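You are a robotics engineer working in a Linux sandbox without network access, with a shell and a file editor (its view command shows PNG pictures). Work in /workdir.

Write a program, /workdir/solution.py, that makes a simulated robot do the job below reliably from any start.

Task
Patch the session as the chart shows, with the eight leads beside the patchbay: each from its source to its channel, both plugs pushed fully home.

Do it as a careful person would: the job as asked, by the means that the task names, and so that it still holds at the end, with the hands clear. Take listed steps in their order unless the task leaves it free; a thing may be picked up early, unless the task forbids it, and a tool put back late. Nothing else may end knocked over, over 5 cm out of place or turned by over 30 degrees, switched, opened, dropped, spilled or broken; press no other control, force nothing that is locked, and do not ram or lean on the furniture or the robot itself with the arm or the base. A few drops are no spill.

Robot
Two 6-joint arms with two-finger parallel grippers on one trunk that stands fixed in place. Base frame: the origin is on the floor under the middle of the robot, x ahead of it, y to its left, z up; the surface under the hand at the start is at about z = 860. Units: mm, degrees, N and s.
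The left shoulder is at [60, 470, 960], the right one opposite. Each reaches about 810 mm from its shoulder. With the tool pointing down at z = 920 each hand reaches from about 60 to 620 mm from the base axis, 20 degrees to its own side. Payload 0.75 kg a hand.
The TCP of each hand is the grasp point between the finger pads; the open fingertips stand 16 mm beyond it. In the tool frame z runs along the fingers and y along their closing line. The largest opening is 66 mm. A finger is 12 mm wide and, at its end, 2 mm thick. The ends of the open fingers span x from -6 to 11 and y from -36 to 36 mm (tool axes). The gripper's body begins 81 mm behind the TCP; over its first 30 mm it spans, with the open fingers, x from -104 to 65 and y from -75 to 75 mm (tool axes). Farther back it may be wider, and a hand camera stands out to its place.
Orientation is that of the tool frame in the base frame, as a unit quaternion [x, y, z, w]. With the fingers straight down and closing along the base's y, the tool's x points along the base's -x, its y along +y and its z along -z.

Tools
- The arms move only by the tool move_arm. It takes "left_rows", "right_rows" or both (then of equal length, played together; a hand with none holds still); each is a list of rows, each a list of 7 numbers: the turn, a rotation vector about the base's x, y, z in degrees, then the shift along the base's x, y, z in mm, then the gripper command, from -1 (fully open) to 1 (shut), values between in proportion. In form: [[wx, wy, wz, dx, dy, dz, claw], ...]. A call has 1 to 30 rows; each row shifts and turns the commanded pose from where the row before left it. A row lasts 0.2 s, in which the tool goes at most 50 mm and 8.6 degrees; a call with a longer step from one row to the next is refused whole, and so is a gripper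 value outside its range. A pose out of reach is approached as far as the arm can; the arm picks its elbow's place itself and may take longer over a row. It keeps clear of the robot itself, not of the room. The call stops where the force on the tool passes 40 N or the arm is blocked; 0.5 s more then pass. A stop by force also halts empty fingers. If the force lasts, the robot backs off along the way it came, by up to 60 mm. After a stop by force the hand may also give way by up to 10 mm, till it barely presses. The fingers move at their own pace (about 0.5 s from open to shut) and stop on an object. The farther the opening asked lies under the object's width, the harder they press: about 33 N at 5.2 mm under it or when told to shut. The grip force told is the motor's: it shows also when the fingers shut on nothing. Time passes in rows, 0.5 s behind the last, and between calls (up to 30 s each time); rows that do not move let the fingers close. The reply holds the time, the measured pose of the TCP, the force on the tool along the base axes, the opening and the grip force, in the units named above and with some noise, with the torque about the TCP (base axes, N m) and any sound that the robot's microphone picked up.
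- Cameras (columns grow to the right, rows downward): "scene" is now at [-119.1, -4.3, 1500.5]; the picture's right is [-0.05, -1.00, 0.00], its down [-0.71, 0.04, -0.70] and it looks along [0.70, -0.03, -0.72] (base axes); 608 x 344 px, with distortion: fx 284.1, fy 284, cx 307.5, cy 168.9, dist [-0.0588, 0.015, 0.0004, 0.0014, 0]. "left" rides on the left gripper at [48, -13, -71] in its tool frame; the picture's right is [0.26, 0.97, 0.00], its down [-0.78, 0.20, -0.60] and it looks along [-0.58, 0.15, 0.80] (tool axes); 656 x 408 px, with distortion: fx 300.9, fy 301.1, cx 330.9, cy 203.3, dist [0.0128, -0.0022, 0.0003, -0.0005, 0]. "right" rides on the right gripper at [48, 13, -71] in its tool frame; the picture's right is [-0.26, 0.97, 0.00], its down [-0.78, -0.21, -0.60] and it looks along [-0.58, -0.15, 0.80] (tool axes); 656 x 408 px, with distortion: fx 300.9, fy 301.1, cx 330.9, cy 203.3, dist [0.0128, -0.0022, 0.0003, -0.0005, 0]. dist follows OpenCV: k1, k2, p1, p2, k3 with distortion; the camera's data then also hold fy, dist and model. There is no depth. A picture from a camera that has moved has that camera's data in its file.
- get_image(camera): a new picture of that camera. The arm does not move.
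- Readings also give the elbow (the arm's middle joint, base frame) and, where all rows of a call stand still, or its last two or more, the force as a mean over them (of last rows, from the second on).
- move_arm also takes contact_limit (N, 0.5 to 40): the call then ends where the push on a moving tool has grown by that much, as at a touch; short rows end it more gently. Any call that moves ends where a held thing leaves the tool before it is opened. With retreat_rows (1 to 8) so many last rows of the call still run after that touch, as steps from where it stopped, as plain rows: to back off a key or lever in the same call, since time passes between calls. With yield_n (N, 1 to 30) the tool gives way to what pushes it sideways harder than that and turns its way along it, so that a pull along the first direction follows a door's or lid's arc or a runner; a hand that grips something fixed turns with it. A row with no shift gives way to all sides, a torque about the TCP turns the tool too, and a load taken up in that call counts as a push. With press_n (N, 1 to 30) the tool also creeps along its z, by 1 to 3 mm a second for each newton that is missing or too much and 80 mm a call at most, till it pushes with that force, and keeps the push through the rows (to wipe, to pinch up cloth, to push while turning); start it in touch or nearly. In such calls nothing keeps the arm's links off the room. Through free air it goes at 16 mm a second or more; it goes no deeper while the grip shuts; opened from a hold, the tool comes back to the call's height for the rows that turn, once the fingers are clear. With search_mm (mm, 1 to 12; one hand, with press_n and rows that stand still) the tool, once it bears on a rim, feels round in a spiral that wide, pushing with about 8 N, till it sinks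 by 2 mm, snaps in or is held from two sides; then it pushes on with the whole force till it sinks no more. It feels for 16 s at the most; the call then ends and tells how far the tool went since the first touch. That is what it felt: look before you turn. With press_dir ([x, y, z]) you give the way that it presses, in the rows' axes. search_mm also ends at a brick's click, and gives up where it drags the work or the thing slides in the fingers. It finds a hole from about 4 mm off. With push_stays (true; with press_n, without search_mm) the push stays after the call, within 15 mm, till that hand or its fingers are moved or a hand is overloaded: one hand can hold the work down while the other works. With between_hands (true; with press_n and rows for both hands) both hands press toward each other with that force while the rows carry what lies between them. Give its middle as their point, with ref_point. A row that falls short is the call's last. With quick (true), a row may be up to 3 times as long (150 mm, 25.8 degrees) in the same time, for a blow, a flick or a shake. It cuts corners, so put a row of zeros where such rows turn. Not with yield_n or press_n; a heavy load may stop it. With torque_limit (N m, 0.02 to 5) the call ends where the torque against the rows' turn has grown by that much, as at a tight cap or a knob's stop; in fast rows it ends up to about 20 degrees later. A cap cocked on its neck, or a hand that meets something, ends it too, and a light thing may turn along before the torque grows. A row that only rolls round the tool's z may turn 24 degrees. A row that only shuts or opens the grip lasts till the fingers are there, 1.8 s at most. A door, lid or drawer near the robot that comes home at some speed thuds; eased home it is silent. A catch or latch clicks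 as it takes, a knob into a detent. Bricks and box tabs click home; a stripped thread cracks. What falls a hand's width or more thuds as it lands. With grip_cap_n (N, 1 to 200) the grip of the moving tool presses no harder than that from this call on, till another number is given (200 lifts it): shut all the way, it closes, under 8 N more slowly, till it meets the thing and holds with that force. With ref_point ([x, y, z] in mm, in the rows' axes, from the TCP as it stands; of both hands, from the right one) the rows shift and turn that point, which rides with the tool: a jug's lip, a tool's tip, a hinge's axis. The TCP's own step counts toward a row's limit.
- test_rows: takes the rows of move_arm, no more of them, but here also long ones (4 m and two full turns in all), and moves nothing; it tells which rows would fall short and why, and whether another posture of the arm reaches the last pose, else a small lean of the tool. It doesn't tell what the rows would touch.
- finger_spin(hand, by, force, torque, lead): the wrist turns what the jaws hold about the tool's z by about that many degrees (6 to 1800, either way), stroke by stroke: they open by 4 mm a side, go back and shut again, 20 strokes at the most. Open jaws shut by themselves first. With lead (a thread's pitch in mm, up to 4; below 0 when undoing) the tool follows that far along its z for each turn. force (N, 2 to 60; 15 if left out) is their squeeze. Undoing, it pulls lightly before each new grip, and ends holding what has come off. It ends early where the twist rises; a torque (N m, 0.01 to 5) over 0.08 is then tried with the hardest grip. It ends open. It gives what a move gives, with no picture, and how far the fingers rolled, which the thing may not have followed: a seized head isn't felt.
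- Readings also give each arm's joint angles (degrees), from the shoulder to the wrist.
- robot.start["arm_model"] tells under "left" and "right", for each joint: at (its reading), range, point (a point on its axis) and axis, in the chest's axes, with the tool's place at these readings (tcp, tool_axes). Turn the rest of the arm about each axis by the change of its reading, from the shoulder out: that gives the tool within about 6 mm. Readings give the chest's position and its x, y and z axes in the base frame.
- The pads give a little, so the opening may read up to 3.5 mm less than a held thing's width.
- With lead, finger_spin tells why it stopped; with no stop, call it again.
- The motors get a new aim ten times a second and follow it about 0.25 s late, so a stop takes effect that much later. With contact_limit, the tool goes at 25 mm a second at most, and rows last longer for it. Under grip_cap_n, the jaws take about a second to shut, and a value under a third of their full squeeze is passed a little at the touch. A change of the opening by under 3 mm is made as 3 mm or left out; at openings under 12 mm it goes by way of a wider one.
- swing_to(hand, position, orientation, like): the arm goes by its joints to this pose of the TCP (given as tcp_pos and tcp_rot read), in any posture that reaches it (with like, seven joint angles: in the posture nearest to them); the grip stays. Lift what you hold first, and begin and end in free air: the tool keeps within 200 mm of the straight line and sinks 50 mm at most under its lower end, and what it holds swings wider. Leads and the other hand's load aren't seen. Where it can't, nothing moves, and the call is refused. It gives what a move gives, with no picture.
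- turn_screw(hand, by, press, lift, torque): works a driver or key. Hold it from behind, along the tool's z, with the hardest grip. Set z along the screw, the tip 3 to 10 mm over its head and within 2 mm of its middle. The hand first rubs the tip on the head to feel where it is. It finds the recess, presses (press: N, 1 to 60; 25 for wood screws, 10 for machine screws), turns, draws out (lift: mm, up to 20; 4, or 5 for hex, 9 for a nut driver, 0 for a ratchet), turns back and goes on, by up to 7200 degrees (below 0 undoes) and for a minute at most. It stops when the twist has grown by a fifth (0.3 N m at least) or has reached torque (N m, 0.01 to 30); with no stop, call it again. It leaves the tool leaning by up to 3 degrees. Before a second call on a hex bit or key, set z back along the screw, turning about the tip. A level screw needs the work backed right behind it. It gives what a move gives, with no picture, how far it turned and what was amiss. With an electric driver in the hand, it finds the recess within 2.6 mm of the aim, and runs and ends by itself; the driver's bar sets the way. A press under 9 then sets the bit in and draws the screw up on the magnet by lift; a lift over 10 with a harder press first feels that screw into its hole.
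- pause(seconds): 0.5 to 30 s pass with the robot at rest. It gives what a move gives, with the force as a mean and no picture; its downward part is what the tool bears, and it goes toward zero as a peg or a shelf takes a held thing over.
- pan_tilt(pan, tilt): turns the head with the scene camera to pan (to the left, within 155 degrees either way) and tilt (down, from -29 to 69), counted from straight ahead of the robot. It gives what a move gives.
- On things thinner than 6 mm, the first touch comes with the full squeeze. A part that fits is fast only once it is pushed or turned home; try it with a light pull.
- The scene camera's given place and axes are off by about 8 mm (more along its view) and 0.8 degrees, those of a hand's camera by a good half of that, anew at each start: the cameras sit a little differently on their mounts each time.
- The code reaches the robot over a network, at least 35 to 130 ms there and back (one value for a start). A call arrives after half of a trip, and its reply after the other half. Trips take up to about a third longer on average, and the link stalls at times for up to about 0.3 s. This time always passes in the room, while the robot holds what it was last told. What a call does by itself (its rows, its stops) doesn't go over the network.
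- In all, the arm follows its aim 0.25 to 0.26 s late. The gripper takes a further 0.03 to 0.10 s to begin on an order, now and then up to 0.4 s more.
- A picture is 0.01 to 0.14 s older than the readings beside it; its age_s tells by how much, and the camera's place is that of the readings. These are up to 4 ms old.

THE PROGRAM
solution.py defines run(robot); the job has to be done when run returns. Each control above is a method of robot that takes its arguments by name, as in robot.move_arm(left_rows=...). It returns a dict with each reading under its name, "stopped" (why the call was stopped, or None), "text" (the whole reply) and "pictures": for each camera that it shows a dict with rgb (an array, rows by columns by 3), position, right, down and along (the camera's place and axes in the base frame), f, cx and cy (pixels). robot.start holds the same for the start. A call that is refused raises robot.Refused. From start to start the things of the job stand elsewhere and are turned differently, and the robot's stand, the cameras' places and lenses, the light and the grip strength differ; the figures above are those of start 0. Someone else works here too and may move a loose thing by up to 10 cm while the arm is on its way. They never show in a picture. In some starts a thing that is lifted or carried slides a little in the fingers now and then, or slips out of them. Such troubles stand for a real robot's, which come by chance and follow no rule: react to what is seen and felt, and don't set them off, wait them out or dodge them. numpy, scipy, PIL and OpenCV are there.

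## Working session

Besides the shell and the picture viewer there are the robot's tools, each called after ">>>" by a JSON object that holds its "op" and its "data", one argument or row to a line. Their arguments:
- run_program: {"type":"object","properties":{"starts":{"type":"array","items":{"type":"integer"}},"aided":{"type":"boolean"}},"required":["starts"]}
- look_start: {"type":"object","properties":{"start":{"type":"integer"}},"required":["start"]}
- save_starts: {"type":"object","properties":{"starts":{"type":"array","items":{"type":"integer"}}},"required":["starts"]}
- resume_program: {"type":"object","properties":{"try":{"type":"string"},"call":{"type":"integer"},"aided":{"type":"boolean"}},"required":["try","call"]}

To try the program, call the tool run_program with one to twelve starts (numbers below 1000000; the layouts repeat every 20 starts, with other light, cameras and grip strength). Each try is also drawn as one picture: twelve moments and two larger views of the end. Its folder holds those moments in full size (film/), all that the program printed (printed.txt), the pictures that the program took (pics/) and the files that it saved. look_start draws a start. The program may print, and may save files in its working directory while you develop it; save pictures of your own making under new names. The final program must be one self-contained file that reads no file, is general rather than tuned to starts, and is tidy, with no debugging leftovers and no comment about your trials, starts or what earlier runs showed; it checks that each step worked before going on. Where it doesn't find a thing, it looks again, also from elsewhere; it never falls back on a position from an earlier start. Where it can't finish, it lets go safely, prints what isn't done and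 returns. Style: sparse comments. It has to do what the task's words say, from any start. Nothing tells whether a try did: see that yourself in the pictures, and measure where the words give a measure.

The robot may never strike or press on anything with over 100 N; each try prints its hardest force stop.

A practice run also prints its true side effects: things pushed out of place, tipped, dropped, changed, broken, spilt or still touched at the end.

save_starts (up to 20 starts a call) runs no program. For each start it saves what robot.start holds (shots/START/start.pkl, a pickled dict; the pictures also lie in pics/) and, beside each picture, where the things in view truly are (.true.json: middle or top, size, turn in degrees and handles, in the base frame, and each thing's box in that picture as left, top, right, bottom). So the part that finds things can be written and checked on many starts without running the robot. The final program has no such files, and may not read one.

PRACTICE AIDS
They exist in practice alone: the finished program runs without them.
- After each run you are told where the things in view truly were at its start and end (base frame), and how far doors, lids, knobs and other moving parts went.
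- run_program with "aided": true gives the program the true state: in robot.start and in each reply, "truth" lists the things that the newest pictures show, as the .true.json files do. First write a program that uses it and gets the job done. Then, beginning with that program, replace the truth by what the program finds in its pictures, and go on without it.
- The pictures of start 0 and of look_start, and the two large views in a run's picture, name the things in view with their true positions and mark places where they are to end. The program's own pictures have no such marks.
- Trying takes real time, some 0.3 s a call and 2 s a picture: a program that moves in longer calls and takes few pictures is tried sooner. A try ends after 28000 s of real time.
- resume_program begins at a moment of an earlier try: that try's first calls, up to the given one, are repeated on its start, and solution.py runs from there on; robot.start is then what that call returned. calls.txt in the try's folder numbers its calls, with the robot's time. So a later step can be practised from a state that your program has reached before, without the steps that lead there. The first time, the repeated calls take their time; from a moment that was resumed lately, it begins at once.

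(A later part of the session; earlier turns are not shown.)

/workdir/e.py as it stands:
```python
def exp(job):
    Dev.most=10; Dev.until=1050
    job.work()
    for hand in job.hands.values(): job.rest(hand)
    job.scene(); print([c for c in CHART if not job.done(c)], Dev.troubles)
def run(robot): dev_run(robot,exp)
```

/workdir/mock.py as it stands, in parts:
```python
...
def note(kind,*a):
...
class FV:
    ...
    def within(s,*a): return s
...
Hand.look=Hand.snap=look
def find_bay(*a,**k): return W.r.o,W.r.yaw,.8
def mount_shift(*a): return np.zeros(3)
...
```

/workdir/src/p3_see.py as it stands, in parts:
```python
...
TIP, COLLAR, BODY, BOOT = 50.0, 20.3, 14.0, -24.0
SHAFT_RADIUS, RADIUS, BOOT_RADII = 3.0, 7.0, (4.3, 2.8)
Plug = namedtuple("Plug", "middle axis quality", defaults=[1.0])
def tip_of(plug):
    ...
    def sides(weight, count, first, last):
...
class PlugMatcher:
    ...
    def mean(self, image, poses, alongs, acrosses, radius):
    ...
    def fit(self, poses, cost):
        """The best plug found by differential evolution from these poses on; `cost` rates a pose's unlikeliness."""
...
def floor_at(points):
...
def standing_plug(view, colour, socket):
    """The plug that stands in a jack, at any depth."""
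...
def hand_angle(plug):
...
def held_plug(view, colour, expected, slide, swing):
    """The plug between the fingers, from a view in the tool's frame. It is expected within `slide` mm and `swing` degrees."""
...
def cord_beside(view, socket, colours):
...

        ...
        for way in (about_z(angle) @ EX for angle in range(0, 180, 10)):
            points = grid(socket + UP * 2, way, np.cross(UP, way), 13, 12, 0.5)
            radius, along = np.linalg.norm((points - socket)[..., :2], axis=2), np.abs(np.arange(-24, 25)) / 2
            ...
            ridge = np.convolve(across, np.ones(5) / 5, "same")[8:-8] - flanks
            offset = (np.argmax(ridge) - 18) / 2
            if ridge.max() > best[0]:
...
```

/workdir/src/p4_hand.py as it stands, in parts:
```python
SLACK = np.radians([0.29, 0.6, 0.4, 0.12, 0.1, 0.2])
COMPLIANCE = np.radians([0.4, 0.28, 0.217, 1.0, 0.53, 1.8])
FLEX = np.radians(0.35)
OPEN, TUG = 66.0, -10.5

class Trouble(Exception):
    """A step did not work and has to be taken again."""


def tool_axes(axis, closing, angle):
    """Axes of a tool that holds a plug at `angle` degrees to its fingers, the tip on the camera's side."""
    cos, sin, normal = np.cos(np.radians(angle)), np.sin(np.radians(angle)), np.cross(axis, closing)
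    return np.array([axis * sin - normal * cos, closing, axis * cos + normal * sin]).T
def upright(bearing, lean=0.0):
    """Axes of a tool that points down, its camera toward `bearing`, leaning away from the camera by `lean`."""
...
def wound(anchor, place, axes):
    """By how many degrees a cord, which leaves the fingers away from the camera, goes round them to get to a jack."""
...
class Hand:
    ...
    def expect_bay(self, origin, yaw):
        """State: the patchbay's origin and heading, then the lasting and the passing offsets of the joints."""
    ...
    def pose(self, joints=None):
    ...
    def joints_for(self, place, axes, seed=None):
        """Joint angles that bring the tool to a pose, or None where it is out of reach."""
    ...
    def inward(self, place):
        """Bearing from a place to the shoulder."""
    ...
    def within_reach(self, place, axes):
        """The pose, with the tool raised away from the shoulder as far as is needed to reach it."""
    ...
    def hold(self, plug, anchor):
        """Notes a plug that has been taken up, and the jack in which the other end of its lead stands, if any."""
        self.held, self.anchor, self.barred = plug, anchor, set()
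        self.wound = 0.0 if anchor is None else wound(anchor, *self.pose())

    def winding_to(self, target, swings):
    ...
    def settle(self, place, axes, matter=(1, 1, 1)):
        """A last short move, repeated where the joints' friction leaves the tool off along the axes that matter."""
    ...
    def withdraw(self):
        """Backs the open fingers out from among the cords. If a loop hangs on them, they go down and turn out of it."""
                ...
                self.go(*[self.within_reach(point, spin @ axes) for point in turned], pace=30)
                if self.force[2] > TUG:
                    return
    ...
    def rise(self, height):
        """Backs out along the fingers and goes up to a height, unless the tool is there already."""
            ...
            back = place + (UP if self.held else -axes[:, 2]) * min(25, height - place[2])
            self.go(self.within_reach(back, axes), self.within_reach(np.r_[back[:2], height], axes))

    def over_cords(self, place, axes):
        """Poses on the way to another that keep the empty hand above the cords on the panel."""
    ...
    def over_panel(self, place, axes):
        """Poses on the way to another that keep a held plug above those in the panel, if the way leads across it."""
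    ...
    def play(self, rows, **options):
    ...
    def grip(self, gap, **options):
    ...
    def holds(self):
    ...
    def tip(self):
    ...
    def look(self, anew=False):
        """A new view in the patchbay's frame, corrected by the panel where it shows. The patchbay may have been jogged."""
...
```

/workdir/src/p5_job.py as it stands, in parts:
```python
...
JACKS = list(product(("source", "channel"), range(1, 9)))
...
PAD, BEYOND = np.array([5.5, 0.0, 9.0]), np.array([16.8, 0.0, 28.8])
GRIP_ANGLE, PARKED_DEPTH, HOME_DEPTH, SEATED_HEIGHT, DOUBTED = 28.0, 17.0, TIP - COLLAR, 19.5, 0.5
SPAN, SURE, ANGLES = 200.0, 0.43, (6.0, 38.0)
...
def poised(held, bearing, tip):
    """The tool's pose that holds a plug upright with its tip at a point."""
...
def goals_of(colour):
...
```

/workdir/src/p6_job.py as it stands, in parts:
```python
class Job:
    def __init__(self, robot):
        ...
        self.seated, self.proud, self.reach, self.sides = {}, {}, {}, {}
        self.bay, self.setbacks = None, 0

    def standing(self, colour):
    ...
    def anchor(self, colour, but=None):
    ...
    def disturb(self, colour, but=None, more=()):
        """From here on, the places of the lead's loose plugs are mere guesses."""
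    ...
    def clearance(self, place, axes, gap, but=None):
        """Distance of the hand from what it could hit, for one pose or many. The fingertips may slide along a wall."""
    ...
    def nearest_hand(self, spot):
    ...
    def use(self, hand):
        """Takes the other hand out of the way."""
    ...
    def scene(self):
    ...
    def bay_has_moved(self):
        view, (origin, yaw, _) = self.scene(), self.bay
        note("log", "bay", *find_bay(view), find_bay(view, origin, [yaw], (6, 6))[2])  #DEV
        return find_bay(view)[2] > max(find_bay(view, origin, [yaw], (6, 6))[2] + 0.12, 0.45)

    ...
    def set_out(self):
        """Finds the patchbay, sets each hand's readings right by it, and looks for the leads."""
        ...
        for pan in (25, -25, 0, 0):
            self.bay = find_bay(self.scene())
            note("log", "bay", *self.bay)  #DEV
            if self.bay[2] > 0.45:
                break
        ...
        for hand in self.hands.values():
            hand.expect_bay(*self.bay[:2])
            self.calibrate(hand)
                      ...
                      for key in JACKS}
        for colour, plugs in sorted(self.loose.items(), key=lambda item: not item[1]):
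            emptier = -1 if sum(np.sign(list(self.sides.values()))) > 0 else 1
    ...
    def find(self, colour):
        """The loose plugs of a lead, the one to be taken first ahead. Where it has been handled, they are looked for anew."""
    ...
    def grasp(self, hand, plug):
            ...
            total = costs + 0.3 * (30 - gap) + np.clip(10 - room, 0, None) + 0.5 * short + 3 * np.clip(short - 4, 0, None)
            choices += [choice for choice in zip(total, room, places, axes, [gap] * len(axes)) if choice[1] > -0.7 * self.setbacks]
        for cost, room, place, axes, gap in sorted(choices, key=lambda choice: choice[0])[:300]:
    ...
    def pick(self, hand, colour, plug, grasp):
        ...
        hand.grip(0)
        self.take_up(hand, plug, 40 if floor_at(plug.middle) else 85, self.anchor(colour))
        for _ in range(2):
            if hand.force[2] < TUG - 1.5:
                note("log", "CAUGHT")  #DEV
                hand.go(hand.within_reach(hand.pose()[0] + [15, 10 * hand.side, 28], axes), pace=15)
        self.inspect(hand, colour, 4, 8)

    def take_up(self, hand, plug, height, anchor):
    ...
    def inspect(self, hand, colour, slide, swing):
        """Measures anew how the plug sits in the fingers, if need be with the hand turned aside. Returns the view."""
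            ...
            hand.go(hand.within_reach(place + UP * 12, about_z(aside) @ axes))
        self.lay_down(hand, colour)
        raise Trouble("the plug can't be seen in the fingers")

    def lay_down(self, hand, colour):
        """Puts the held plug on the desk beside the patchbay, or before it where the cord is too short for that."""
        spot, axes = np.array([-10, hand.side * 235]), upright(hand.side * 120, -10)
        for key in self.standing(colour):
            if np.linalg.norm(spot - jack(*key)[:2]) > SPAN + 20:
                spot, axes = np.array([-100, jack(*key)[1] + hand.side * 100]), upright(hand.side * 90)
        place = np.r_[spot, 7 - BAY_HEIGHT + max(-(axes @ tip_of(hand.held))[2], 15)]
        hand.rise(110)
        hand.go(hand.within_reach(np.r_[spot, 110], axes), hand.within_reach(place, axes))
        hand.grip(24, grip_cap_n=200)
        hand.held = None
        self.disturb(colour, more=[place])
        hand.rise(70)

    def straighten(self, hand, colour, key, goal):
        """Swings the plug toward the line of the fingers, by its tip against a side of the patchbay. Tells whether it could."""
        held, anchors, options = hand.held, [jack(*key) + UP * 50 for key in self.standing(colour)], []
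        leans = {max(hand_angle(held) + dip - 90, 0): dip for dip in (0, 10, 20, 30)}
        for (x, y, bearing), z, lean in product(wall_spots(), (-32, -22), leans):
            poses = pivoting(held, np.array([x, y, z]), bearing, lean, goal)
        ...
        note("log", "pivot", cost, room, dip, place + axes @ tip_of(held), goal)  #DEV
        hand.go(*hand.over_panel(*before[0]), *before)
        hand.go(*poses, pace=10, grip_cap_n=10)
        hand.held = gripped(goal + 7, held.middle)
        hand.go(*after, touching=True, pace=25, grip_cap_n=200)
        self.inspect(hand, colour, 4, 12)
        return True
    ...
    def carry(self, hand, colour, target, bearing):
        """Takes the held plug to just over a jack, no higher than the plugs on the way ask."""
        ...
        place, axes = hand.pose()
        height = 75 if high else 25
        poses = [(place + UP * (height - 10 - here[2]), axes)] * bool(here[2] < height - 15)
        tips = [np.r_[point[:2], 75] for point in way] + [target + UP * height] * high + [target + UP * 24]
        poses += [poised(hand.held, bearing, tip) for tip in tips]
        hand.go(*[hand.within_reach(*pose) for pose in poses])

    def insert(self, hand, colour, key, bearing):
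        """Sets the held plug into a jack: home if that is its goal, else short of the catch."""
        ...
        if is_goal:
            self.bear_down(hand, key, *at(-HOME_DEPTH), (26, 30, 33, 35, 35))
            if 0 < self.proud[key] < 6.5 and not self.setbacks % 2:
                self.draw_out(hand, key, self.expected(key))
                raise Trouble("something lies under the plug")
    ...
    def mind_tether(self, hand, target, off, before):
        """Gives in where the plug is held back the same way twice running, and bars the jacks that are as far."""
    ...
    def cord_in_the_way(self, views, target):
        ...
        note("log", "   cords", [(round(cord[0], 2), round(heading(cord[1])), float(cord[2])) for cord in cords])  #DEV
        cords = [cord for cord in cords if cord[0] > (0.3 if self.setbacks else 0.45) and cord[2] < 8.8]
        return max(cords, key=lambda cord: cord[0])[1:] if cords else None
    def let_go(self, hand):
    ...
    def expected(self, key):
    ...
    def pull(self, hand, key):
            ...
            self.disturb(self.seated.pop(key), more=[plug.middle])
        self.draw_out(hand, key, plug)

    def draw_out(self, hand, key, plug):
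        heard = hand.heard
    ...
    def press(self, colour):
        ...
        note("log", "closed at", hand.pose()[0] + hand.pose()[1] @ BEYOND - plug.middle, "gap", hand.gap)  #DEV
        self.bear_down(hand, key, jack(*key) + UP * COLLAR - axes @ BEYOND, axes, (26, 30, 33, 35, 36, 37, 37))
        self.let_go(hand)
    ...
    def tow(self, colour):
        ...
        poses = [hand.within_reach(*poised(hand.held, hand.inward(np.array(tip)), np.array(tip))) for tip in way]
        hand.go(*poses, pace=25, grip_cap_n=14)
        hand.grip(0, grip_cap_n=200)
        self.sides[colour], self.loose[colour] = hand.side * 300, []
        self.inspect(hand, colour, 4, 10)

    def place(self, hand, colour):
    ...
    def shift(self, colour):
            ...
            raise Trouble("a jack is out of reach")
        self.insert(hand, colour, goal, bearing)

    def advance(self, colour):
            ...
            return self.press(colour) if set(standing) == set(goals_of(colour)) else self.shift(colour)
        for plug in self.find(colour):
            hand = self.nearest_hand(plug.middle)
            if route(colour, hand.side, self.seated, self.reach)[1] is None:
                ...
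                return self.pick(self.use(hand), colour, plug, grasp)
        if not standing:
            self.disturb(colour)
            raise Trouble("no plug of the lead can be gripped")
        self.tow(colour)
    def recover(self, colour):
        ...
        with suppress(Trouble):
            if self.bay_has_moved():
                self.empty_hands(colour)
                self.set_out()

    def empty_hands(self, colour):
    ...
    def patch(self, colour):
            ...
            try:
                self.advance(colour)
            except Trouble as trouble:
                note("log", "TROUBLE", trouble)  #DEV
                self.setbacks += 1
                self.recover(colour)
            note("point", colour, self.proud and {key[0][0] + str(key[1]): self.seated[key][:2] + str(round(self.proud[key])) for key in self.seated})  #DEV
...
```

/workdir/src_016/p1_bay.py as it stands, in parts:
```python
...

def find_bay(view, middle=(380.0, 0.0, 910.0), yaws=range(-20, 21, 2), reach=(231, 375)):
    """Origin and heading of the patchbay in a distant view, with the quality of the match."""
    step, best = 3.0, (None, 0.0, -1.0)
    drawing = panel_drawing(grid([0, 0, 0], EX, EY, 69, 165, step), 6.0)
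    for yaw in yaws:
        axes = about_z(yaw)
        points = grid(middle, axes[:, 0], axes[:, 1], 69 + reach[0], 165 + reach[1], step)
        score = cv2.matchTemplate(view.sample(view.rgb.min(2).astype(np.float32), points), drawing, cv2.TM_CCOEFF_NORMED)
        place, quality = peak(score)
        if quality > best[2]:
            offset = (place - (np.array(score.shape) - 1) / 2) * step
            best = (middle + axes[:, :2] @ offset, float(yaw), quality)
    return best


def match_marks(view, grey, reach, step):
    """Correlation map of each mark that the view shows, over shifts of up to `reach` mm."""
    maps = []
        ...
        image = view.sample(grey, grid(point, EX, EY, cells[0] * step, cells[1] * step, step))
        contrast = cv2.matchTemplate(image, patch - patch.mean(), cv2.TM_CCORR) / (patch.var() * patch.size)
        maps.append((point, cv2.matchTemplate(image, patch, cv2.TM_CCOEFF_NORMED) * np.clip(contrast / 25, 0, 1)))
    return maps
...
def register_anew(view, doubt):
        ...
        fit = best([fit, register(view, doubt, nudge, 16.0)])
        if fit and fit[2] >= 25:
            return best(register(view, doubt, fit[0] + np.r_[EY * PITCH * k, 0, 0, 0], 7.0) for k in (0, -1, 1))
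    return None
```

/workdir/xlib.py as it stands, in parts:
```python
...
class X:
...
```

View /workdir/v/a.png

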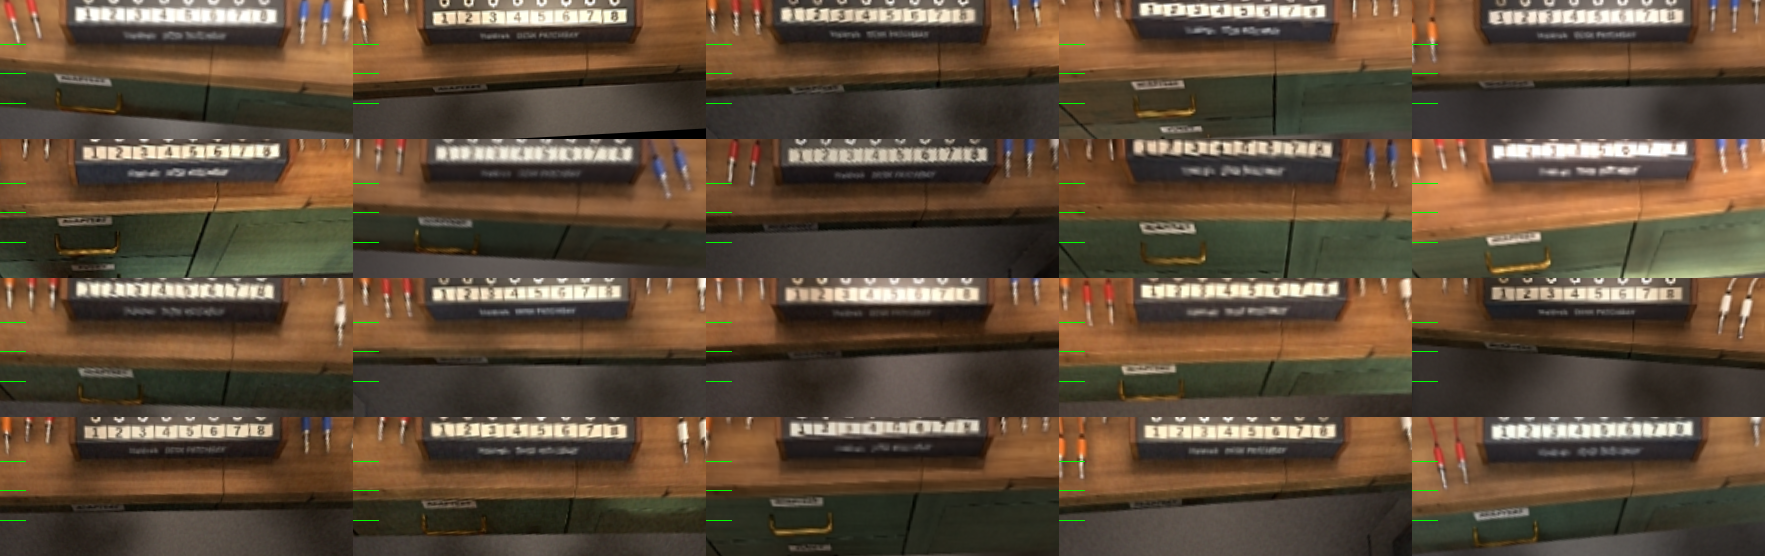

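```bash
cd /workdir; cp -r src src_017; cat > ed1.py <<'E'
from sub import *
P1,P3,P4,P5,P6=('src/'+n for n in('p1_bay.py','p3_see.py','p4_hand.py','p5_job.py','p6_job.py'))
method(P1,'find_bay','''
def find_bay(view, middle=(380.0, 0.0, 910.0), yaws=range(-20, 21, 2), reach=(231, 375)):
    """Origin and heading of the patchbay in a distant view, with the quality of the match. Both rows of labels have to show."""
    step, best = 3.0, (None, 0.0, -1.0)
    drawing = panel_drawing(grid([0, 0, 0], EX, EY, 69, 165, step), 6.0)
    for yaw in yaws:
        axes = about_z(yaw)
        points = grid(middle, axes[:, 0], axes[:, 1], 69 + reach[0], 165 + reach[1], step)
        image = view.sample(view.rgb.min(2).astype(np.float32), points)
        contrast = np.minimum(contrast_of(image[:-24], drawing[:-24]), contrast_of(image[24:], drawing[24:]))
        score = cv2.matchTemplate(image, drawing, cv2.TM_CCOEFF_NORMED) * np.clip(contrast / 70, 0, 1)
        place, quality = peak(score)
        if quality > best[2]:
            offset = (place - (np.array(score.shape) - 1) / 2) * step
            best = (middle + axes[:, :2] @ offset, float(yaw), quality)
    return best
''',indent='')
sub(P1,('def find_bay(','''def contrast_of(image, drawing):
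    return cv2.matchTemplate(image, drawing - drawing.mean(), cv2.TM_CCORR) / (drawing.var() * drawing.size)


def find_bay('''),
('''        contrast = cv2.matchTemplate(image, patch - patch.mean(), cv2.TM_CCORR) / (patch.var() * patch.size)
        maps.append((point, cv2.matchTemplate(image, patch, cv2.TM_CCOEFF_NORMED) * np.clip(contrast / 25, 0, 1)))''',
'''        maps.append((point, cv2.matchTemplate(image, patch, cv2.TM_CCOEFF_NORMED) * np.clip(contrast_of(image, patch) / 25, 0, 1)))'''),
('''        if fit and fit[2] >= 25:
            return best(register(view, doubt, fit[0] + np.r_[EY * PITCH * k, 0, 0, 0], 7.0) for k in (0, -1, 1))
    return None''','''        if fit and fit[2] >= 25:
            break
    if fit is None or fit[2] < 18:
        return None
    return best(register(view, doubt, fit[0] + np.r_[EY * PITCH * k, 0, 0, 0], 7.0) for k in (0, -1, 1))'''))
sub(P3,('np.cross(UP, way), 13, 12, 0.5)','np.cross(UP, way), 16, 12, 0.5)'),('(np.argmax(ridge) - 18) / 2','(np.argmax(ridge) - 24) / 2'))

sub(P4,('FLEX = np.radians(0.35)\nOPEN, TUG = 66.0, -10.5','FRICTION = np.array([0.2, 1.3, 1.25, 0.05, 0.12, 0.07])\nFLEX, OPEN = np.radians(0.35), 66.0'),
('''has to be taken again."""
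''','''has to be taken again."""


class Snag(Trouble):
    """The cord of the held plug is caught."""
'''),
('if self.force[2] > TUG:','if not self.tugged():'),
('''            self.go(self.within_reach(back, axes), self.within_reach(np.r_[back[:2], height], axes))''',
'''            move = self.ease if self.held else self.go
            move(self.within_reach(back, axes), self.within_reach(np.r_[back[:2], height], axes))'''))
method(P4,'go','''
    def go(self, *poses, gap=None, pace=40.0, **options):
        path = self.path(poses, pace)
        self.claw = self.claw if gap is None else 1 - 2 * gap / OPEN
        self.follow(path, **options)

    def ease(self, *poses, touching=False):
        """Moves a held plug in short stages, and backs off where its cord pulls."""
        path, begin, way = self.path(poses, 34), 0, 0.0
        for end in range(1, len(path)):
            (place, axes), (next_place, next_axes) = self.pose(path[end - 1]), self.pose(path[end])
            way += np.linalg.norm(next_place - place) + 50 * np.linalg.norm(turn_of(next_axes @ axes.T))
            if way > (70 if self.anchor is None else 28) or end == len(path) - 1:
                self.follow(path[begin:end + 1], touching=touching and not begin)
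                if self.tugged():
                    self.follow(path[max(begin - 1, 0):end + 1][::-1], touching=True)
                    raise Snag("a cord is caught")
                begin, way = end, 0.0

    def follow(self, path, push=0.0, touching=False, **options):
        """Moves along a path. Each joint is aimed ahead by its friction and by its share of a downward push."""
        note("path", self, path)  #DEV
        if self.held and self.anchor is not None:
            self.wound += wrap(np.diff([wound(self.anchor, *self.pose(joints)) for joints in path])).sum()
        rows, (place, axes, _) = [], self.chain.forward(self.aim if touching else self.joints + self.slack)
        for before, joints in zip(path, path[1:]):
            self.slack = np.clip(self.slack + 15 * (joints - before), -SLACK, SLACK)
            self.aim = joints + self.slack - COMPLIANCE * self.chain.forward(joints)[2][2] * push / 1000
            next_place, next_axes, _ = self.chain.forward(self.aim)
            row = np.r_[np.degrees(turn_of(next_axes @ axes.T)), next_place - place]
            parts = int(max(np.linalg.norm(row[:3]) / 8.55, np.linalg.norm(row[3:]) / 49.5)) + 1
            rows += [row / parts] * parts
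            place, axes = next_place, next_axes
        for first in range(0, len(rows), 30):
            reply = self.play(rows[first:first + 30], **options)
            if reply["stopped"]:
                raise Trouble("the arm was stopped")

    def tugged(self):
        """Whether the force on the tool is more than the joints' friction explains."""
        by_friction = np.linalg.pinv(self.chain.forward(self.joints)[2].T)[:3] * FRICTION * 1000
        load = self.force + by_friction @ (self.slack / SLACK)
        tug = np.linalg.solve(np.eye(3) + by_friction @ by_friction.T / 38, load)
        note("log", "   tug", tug) if np.linalg.norm(tug) > 4.5 else None  #DEV
        return np.linalg.norm(tug) > 7.5
''')

sub(P6,('''        self.bay, self.setbacks = None, 0
''','''        self.caught, self.stalls, self.effort = set(), dict.fromkeys(JACKS, 0), 24
        self.bay, self.setbacks = None, 0
'''),
('''        view, (origin, yaw, _) = self.scene(), self.bay
''','''        if self.bay is None:
            return True
        view, (origin, yaw, _) = self.scene(), self.bay
'''),
('find_bay(view, origin, [yaw], (6, 6))[2])  #DEV','find_bay(view, origin, [yaw], (12, 12))[2])  #DEV'),
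('max(find_bay(view, origin, [yaw], (6, 6))[2] + 0.12, 0.45)','max(find_bay(view, origin, [yaw - 2, yaw, yaw + 2], (12, 12))[2] + 0.1, 0.4)'),
('''            self.bay = find_bay(self.scene())
            note("log", "bay", *self.bay)  #DEV
            if self.bay[2] > 0.45:''','''            bay = find_bay(self.scene())
            note("log", "bay", *bay)  #DEV
            if bay[2] > 0.28:'''),
('hand.expect_bay(*self.bay[:2])','hand.expect_bay(*bay[:2])'),
('''        for colour, plugs in sorted(self.loose.items()''','''        self.bay = bay
        for colour, plugs in sorted(self.loose.items()'''),
('if choice[1] > -0.7 * self.setbacks]','if choice[1] > 5.5 - 0.8 * self.setbacks]'),
('''        self.take_up(hand, plug, 40 if floor_at(plug.middle) else 85, self.anchor(colour))
        for _ in range(2):
            if hand.force[2] < TUG - 1.5:
                note("log", "CAUGHT")  #DEV
                hand.go(hand.within_reach(hand.pose()[0] + [15, 10 * hand.side, 28], axes), pace=15)
''','''        hand.hold(plug, self.anchor(colour))
        place, axes = hand.pose()
        rises = (20, max(40, (40 if floor_at(plug.middle) else 85) - place[2]))
        hand.ease(*[hand.within_reach(place + unit(UP - axes[:, 2]) * rise, axes) for rise in rises], touching=True)
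'''),
('''        hand.go(*hand.over_panel(*before[0]), *before)
''','''        hand.ease(*hand.over_panel(*before[0]), *before)
'''),
('''        hand.go(*after, touching=True, pace=25, grip_cap_n=200)
''','''        hand.go(*after[:-1], touching=True, pace=25, grip_cap_n=200)
        hand.ease(after[-1])
'''),
('''        height = 75 if high else 25
''','''        height = hand.headroom(target) if high else 25
'''),
('''        hand.go(*[hand.within_reach(*pose) for pose in poses])

''','''        hand.ease(*[hand.within_reach(*pose) for pose in poses])

'''),
('cord[2] < 8.8]','cord[2] < 11.5]'),
('''        hand.go(*poses, pace=25, grip_cap_n=14)
        hand.grip(0, grip_cap_n=200)
        self.sides[colour], self.loose[colour] = hand.side * 300, []
''','''        self.sides[colour], self.loose[colour] = hand.side * 300, []
        hand.ease(*poses)
'''),
('''        self.insert(hand, colour, goal, bearing)
''','''        self.insert(hand, colour, goal, bearing, regripped=True)
'''),
('''        for plug in self.find(colour):
            hand = self.nearest_hand''','''        plugs = self.find(colour)
        for plug in plugs:
            hand = self.nearest_hand'''),
('''        if not standing:
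            self.disturb(colour)
''','''        if self.setbacks < 7 and any(self.rake(self.nearest_hand(plug.middle), plug) for plug in plugs):
            self.setbacks += 1
            return self.disturb(colour)
        if not standing:
            self.disturb(colour)
'''),
('''                self.advance(colour)
''','''                if self.bay is None:
                    self.set_out()
                self.advance(colour)
'''),
('self.recover(colour)','self.recover(colour, isinstance(trouble, Snag))'),
('''                    if self.bay_has_moved():
                        self.set_out()
                    self.patch(colour)''','''                    if self.bay_has_moved():
                        self.bay = None
                    self.patch(colour)'''))
sub(P4,('''        """Notes a plug that has been taken up, and the jack in which the other end of its lead stands, if any."""
        self.held, self.anchor, self.barred = plug, anchor, set()
        self.wound = 0.0 if anchor is None else wound(anchor, *self.pose())
''','''        """Notes the plug that the fingers have shut on, and the jack in which the other end of its lead stands, if any."""
        place, axes = self.pose()
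        note("log", "picked at", axes.T @ (plug.middle - place))  #DEV
        if not self.holds():
            raise Trouble("the fingers missed the plug")
        self.held = Plug(axes.T @ (plug.middle - place) * [1, 0, 1], unit(axes.T @ plug.axis * [1, 0, 1]))
        self.anchor, self.barred, self.wound = anchor, set(), 0.0 if anchor is None else wound(anchor, place, axes)

    def headroom(self, target):
        """How high the cord lets the tip of the held plug go over a jack."""
        return 78 if self.anchor is None else np.interp(np.linalg.norm(target - self.anchor), (150, 210), (90, 72))
'''))
method(P6,'take_up','''
    def rake(self, hand, plug):
        """Draws a plug that leaves the fingers no room into the open, with the shut fingertips. Tells whether it could."""
        shaft = np.r_[(plug.middle + plug.axis * (COLLAR + 8))[:2], floor_at(plug.middle) + 2.5]
        away = unit(np.cross(plug.axis + 1e-3 * EX, UP))
        away *= np.sign(away @ (plug.middle - EX * 120))
        stroke = away * np.clip((shaft[0] + 85) / max(-away[0], 0.01), 12, 34)
        bearings = sorted(heading(away) + np.array([90, -90]), key=lambda bearing: abs(wrap(bearing - hand.inward(shaft))))
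        for behind, tilt, bearing in product((11, 8, 6, 4), (18, 28), bearings):
            axes = turn(np.cross(UP, away) * np.radians(tilt)) @ upright(bearing)
            start = shaft - away * behind - axes @ [5.5, 0, 16]
            places = start + np.array([UP * 110, UP * 45, UP * 14, 0 * UP, stroke, stroke + UP * 50])
            rooms = [self.clearance(place, axes, 0, plug) for place in places]
            if min(rooms[:4]) > 6.5 and min(rooms) > 0 and all(hand.joints_for(place, axes) is not None for place in places):
                break
        else:
            return False
        note("log", "RAKE", behind, tilt, bearing, np.array(rooms))  #DEV
        above, near, over, down, end, clear = [(place, axes) for place in places]
        self.use(hand).go(*hand.over_cords(*above), above, near, gap=0)
        hand.look()
        hand.settle(*over)
        hand.go(down, down, end, end, clear, pace=12)
        return True
''')
method(P6,'lay_down','''
    def lay_down(self, hand, colour):
        """Puts the held plug on the desk beside the patchbay, or as near to there as its cord allows."""
        spot, axes = np.array([-10, hand.side * 235, 45]), upright(hand.side * 120, -10)
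        for key in self.standing(colour):
            if np.linalg.norm((spot - jack(*key))[:2]) > SPAN + 20:
                spot, axes = np.array([-90, jack(*key)[1] + hand.side * 100, 45]), upright(hand.side * 90)
        with suppress(Snag):
            hand.ease(*hand.over_panel(spot, axes), hand.within_reach(spot, axes))
        place, axes = hand.pose()
        lowest = floor_at(hand.tip()) + RADIUS + max(-(axes @ tip_of(hand.held))[2], 15)
        places = [np.r_[place[:2], height] for height in np.arange(lowest, place[2], 8)]
        place = next((low for low in places if self.clearance(low, axes, 24) > 2), place)
        hand.go(hand.within_reach(place, axes))
        hand.grip(24, grip_cap_n=200)
        hand.held = None
        self.disturb(colour, more=[place])
        hand.withdraw()
''')
method(P6,'insert','''
    def insert(self, hand, colour, key, bearing, regripped=False):
        """Sets the held plug into a jack. In its goal it is pushed home at once, unless the cord may have been drawn round it."""
        target, is_goal = jack(*key), key in goals_of(colour)

        def at(z, aside=0):
            return poised(hand.held, bearing, target + aside + UP * z)

        self.carry(hand, colour, target, bearing)
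        views = [self.inspect(hand, colour, 3, 6)]
        note("log", "   now wound", hand.wound)  #DEV
        if not ANGLES[0] < hand_angle(hand.held) < ANGLES[1] + 5:
            raise Trouble("the plug sits askew in the fingers")
        if is_goal and self.stalls[key]:
            self.clear_jack(hand, key, at)
            views = []
        self.enter(hand, colour, key, at, views)
        self.seated[key], self.proud[key] = colour, max(HOME_DEPTH + hand.tip()[2], 5)
        if is_goal and not (regripped or self.stalls[key] or abs(hand.wound) > 115):
            self.bear_down(hand, key, *at(-HOME_DEPTH))
            if 0 < self.proud[key] < 6:
                self.draw_out(hand, key)
                raise Trouble("something lies under the plug")
        else:
            hand.go(hand.pose(), touching=True)
        self.let_go(hand)

    def leeway(self, hand, at, step):
        """As much of a step aside from a jack as there is room for."""
        for share in (1, 0.8, 0.6, 0.4):
            part = step * share * min(1, 21 / max(abs(step[1]), 1))
            if self.clearance(*at(1, part), 12) > 4 and all(hand.joints_for(*at(z, part)) is not None for z in (1, 9)):
                return part
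        return 0 * step

    def clear_jack(self, hand, key, at):
        """Lifts the plug out of any loop, brings it down beside the jack and pushes the cords away all round with its tip."""
        count, height = self.stalls[key], hand.headroom(jack(*key))
        beside = self.leeway(hand, at, EX * np.sign(jack(*key)[0]) * (22 if count % 2 else -22))
        hand.ease(*[hand.within_reach(*pose) for pose in (at(height), at(height, beside), at(24, beside), at(9, beside))])
        self.look(hand)
        rays = [self.leeway(hand, at, about_z(60 * k + 30 * count) @ EX * 27) for k in range(6)]
        note("log", "   star", beside, np.array(rays)[:, :2].ravel())  #DEV
        hand.go(at(1.5, beside), *[at(1.5, step) for ray in rays for step in (0, ray, ray)], at(9, rays[-1]), pace=14)

    def enter(self, hand, colour, key, at, views):
        """Feeds the plug into the jack by sight, short of the catch. Cords beside its goal are swept off first."""
        target, sweeps, before = jack(*key), [24, 32] * (key in goals_of(colour)), np.zeros(3)
        hand.go(at(9), pace=10)
        for _ in range(11):
            views.append(self.look(hand))
            held = held_plug(views[-1].within(*hand.pose()), colour, hand.held, 2, 4)
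            note("log", "   refit", tip_of(held) - tip_of(hand.held), held.quality, hand.marks)  #DEV
            if held.quality > 0.33 and np.linalg.norm(tip_of(held) - tip_of(hand.held)) > 1.8:
                hand.held = held
            off = hand.tip() - target
            note("tip", hand, colour, key)  #DEV
            if off[2] < -4 and np.linalg.norm(off[:2]) < 4:
                return hand.go(at(-PARKED_DEPTH), pace=5, push=7, touching=True)
            self.mind_tether(hand, target, off, before)
            cord = self.cord_in_the_way(views, target) if sweeps else None
            views, before, sweeps = [], off, sweeps if cord else []
            if cord:
                start, end = (self.leeway(hand, at, cord[0] * far) for far in (min(cord[1] - 10, -4), sweeps.pop(0)))
                hand.go(at(7, start), at(1, start), at(1, end), at(9, end), at(9), pace=8)
            elif off[2] > 6 or np.linalg.norm(off[:2]) > 1.6:
                hand.go(at(3.5), pace=10, touching=off[2] < 1)
            else:
                hand.go(at(-9), pace=7)
        raise Trouble("the plug doesn't enter")
''')
method(P6,'gauge','''
    def gauge(self, view, key, tolerance=2.2, sure=0.25):
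        """The plug in a jack as a view shows it, or else as it was left. Notes how far it stands proud."""
        plug = standing_plug(view, self.seated[key], jack(*key))
        note("standing", view, self.seated[key], key, plug)  #DEV
        height = plug.middle[2] - SEATED_HEIGHT
        if plug.quality < sure:
            return self.expected(key)
        self.proud[key] = 0 if key in self.caught and height < tolerance else max(height, DOUBTED)
        return plug
''')
sub(P6,('''        self.draw_out(hand, key, plug)

''','''        hand.hold(plug, self.anchor(self.seated.get(key), key))
        self.draw_out(hand, key)

'''),('axes @ BEYOND, axes, (26, 30, 33, 35, 36, 37, 37))','axes @ BEYOND, axes)'))
method(P6,'draw_out','''
    def draw_out(self, hand, key):
        """Draws the held plug straight up out of its jack. One that holds so fast as to lift the patchbay is home."""
        (place, axes), heard = hand.pose(), hand.heard
        hand.go((place + UP * 9, axes), pace=4, push=-11 if self.proud[key] < 8 else -3, touching=True)
        hand.go((place + UP * 20, axes), pace=6, push=-3, touching=True)
        if hand.force[2] < -16:
            hand.go((place, axes), pace=5, touching=True)
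            self.proud[key] *= key not in self.caught
            self.let_go(hand)
            raise Trouble("a plug doesn't come out")
        hand.heard = heard
        self.caught.discard(key)
        del self.seated[key]
        hand.ease(hand.within_reach(place + UP * 44, axes), touching=True)
''')
method(P6,'bear_down','''
    def bear_down(self, hand, key, home, axes):
        """Rocks a plug down, harder each time, till it snaps home or stalls just short of that."""
        snaps, push, enough = hand.heard.count("snap"), 16, min(self.effort + 2 * self.stalls[key], 33)
        for _ in range(7):
            aim = home + UP * max(hand.pose()[0][2] - home[2] - 10, -3)
            try:
                hand.go(*[(aim + 1.5 * step, axes) for step in (EX, EY, -EX, -EY, 0)], pace=10, push=push, touching=True)
                felt, whole = hand.force[2], np.linalg.norm(hand.force)
            except Trouble:
                felt = whole = 43
            view, off, snapped = hand.look(), hand.pose()[0] - home, hand.heard.count("snap") > snaps
            if snapped:
                self.caught.add(key)
            self.proud[key] = 0 if key in self.caught else max(off[2] + 2, 2)
            self.gauge(view, key, 1.2 if push > 24 else 2.2, 0.3 if snapped else 0.2)
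            note("log", "   pushed", off, round(push), round(felt), snapped, self.proud[key])  #DEV
            if snapped or off[2] < -9 or felt > enough and self.proud[key] < 6:
                break
            wanted = enough + (2 if self.proud[key] < 6 else 7)
            push = min(push + np.clip(min(wanted - felt, 36 - whole), -10, 7), 34)
        if felt > enough and self.proud[key] < 0.8:
            self.caught.add(key)
            self.proud[key] = 0
        if self.proud[key]:
            self.stalls[key] += 1
            self.effort += 0 if self.caught else 1
        hand.go(hand.pose(), touching=True)
''')
method(P6,'recover','''
    def recover(self, colour, snagged):
        """Gets the hands clear after a step that failed. Where the patchbay may have moved, it has to be found anew."""
        for hand in self.hands.values():
            with suppress(Trouble):
                if hand.held and not hand.holds():
                    hand.held = None
                    self.disturb(colour, more=[hand.pose()[0]])
                if hand.gap < 20:
                    hand.grip(0 if hand.held else 26, grip_cap_n=200)
                if not snagged:
                    hand.rise(90)
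        if snagged or self.bay_has_moved():
            self.empty_hands(colour)
            self.bay = None
''')
E
python3 ed1.py && python3 mk.py e.py && grep -n "take_up\|TUG" src/*.py; sed -i "s/if H:\n/if H:/" mock.py; timeout 900 python3 mock.py 0 1 2>&1 | tail -30 | cut -c1-200
```

```text
    tight 210 go [-2. -3.  2.  4.  5.  7. 10. 17. 20. 19. 20. 22.] [-39.6 214.6   4. ]
0 OK 8 clock 1113 calls 695 cpu 17 [(30, 19), (30, 17), (30, 2), (30, 13), (20, 10), (20, 9), (20, 10), (20, 10), (20, 10), (20, 8), (20, 10), (20, 10), (20, 10), (20, 10), (20, 10), (20, 10)]
1 OK 8 clock 1084 calls 671 cpu 17 [(30, 19), (30, 15), (30, 19), (30, 12), (30, 19), (30, 19), (30, 19), (30, 12), (30, 10), (20, 10), (20, 10), (20, 10), (20, 10), (30, 5), (20, 10), (30, 19), (20, 
```

```bash
cd /workdir && ls && wc -l src/*.py && cat e.py && cat mk.py
```

```text
bays.pkl
col.pkl
crop.py
d_tail.py
dev.py
e.py
ed1.py
geo.py
kin.py
lg.sh
mg.py
mk.py
mock.py
mont.py
pics
reg.pkl
runs
sh.py
shots
sm.sh
solution.py
src
src_014
src_016
src_017
src_old
start0
sub.py
t1.py
t10.py
t11.py
t12.py
t13.py
t14.py
t15.py
t16.py
t17.py
t18.py
t19.py
t2.py
t20.py
t21.py
t22.py
t23.py
t24.py
t25.py
t26.py
t27.py
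t28.py
t29.py
t3.py
t30.py
t31.py
t32.py
t33.py
t34.py
t35.py
t36.py
t37.py
t38.py
t39.py
t4.py
t40.py
t41.py
t5.py
t6.py
t7.py
t8.py
t9.py
tr.py
v
vw.sh
xlib.py
   92 src/p0_head.py
  124 src/p1_bay.py
   58 src/p2_kin.py
  245 src/p3_see.py
  286 src/p4_hand.py
  123 src/p5_job.py
  703 src/p6_job.py
 1631 total
def exp(job):
    Dev.most=10; Dev.until=1050
    job.work()
    for hand in job.hands.values(): job.rest(hand)
    job.scene(); print([c for c in CHART if not job.done(c)], Dev.troubles)
def run(robot): dev_run(robot,exp)
import sys, glob
# mk.py [tail files]: with tails a development build, without the clean one
src=''.join(open(f).read() for f in sorted(glob.glob('/workdir/src/p*.py')))
if len(sys.argv)>1: src+=''.join('\n'+open(f).read() for f in ['/workdir/d_tail.py']+sys.argv[1:] if f!='dev')
else: src=''.join(l for l in src.splitlines(True) if '#DEV' not in l)
open('/workdir/solution.py','w').write(src); compile(src,'solution.py','exec')
```

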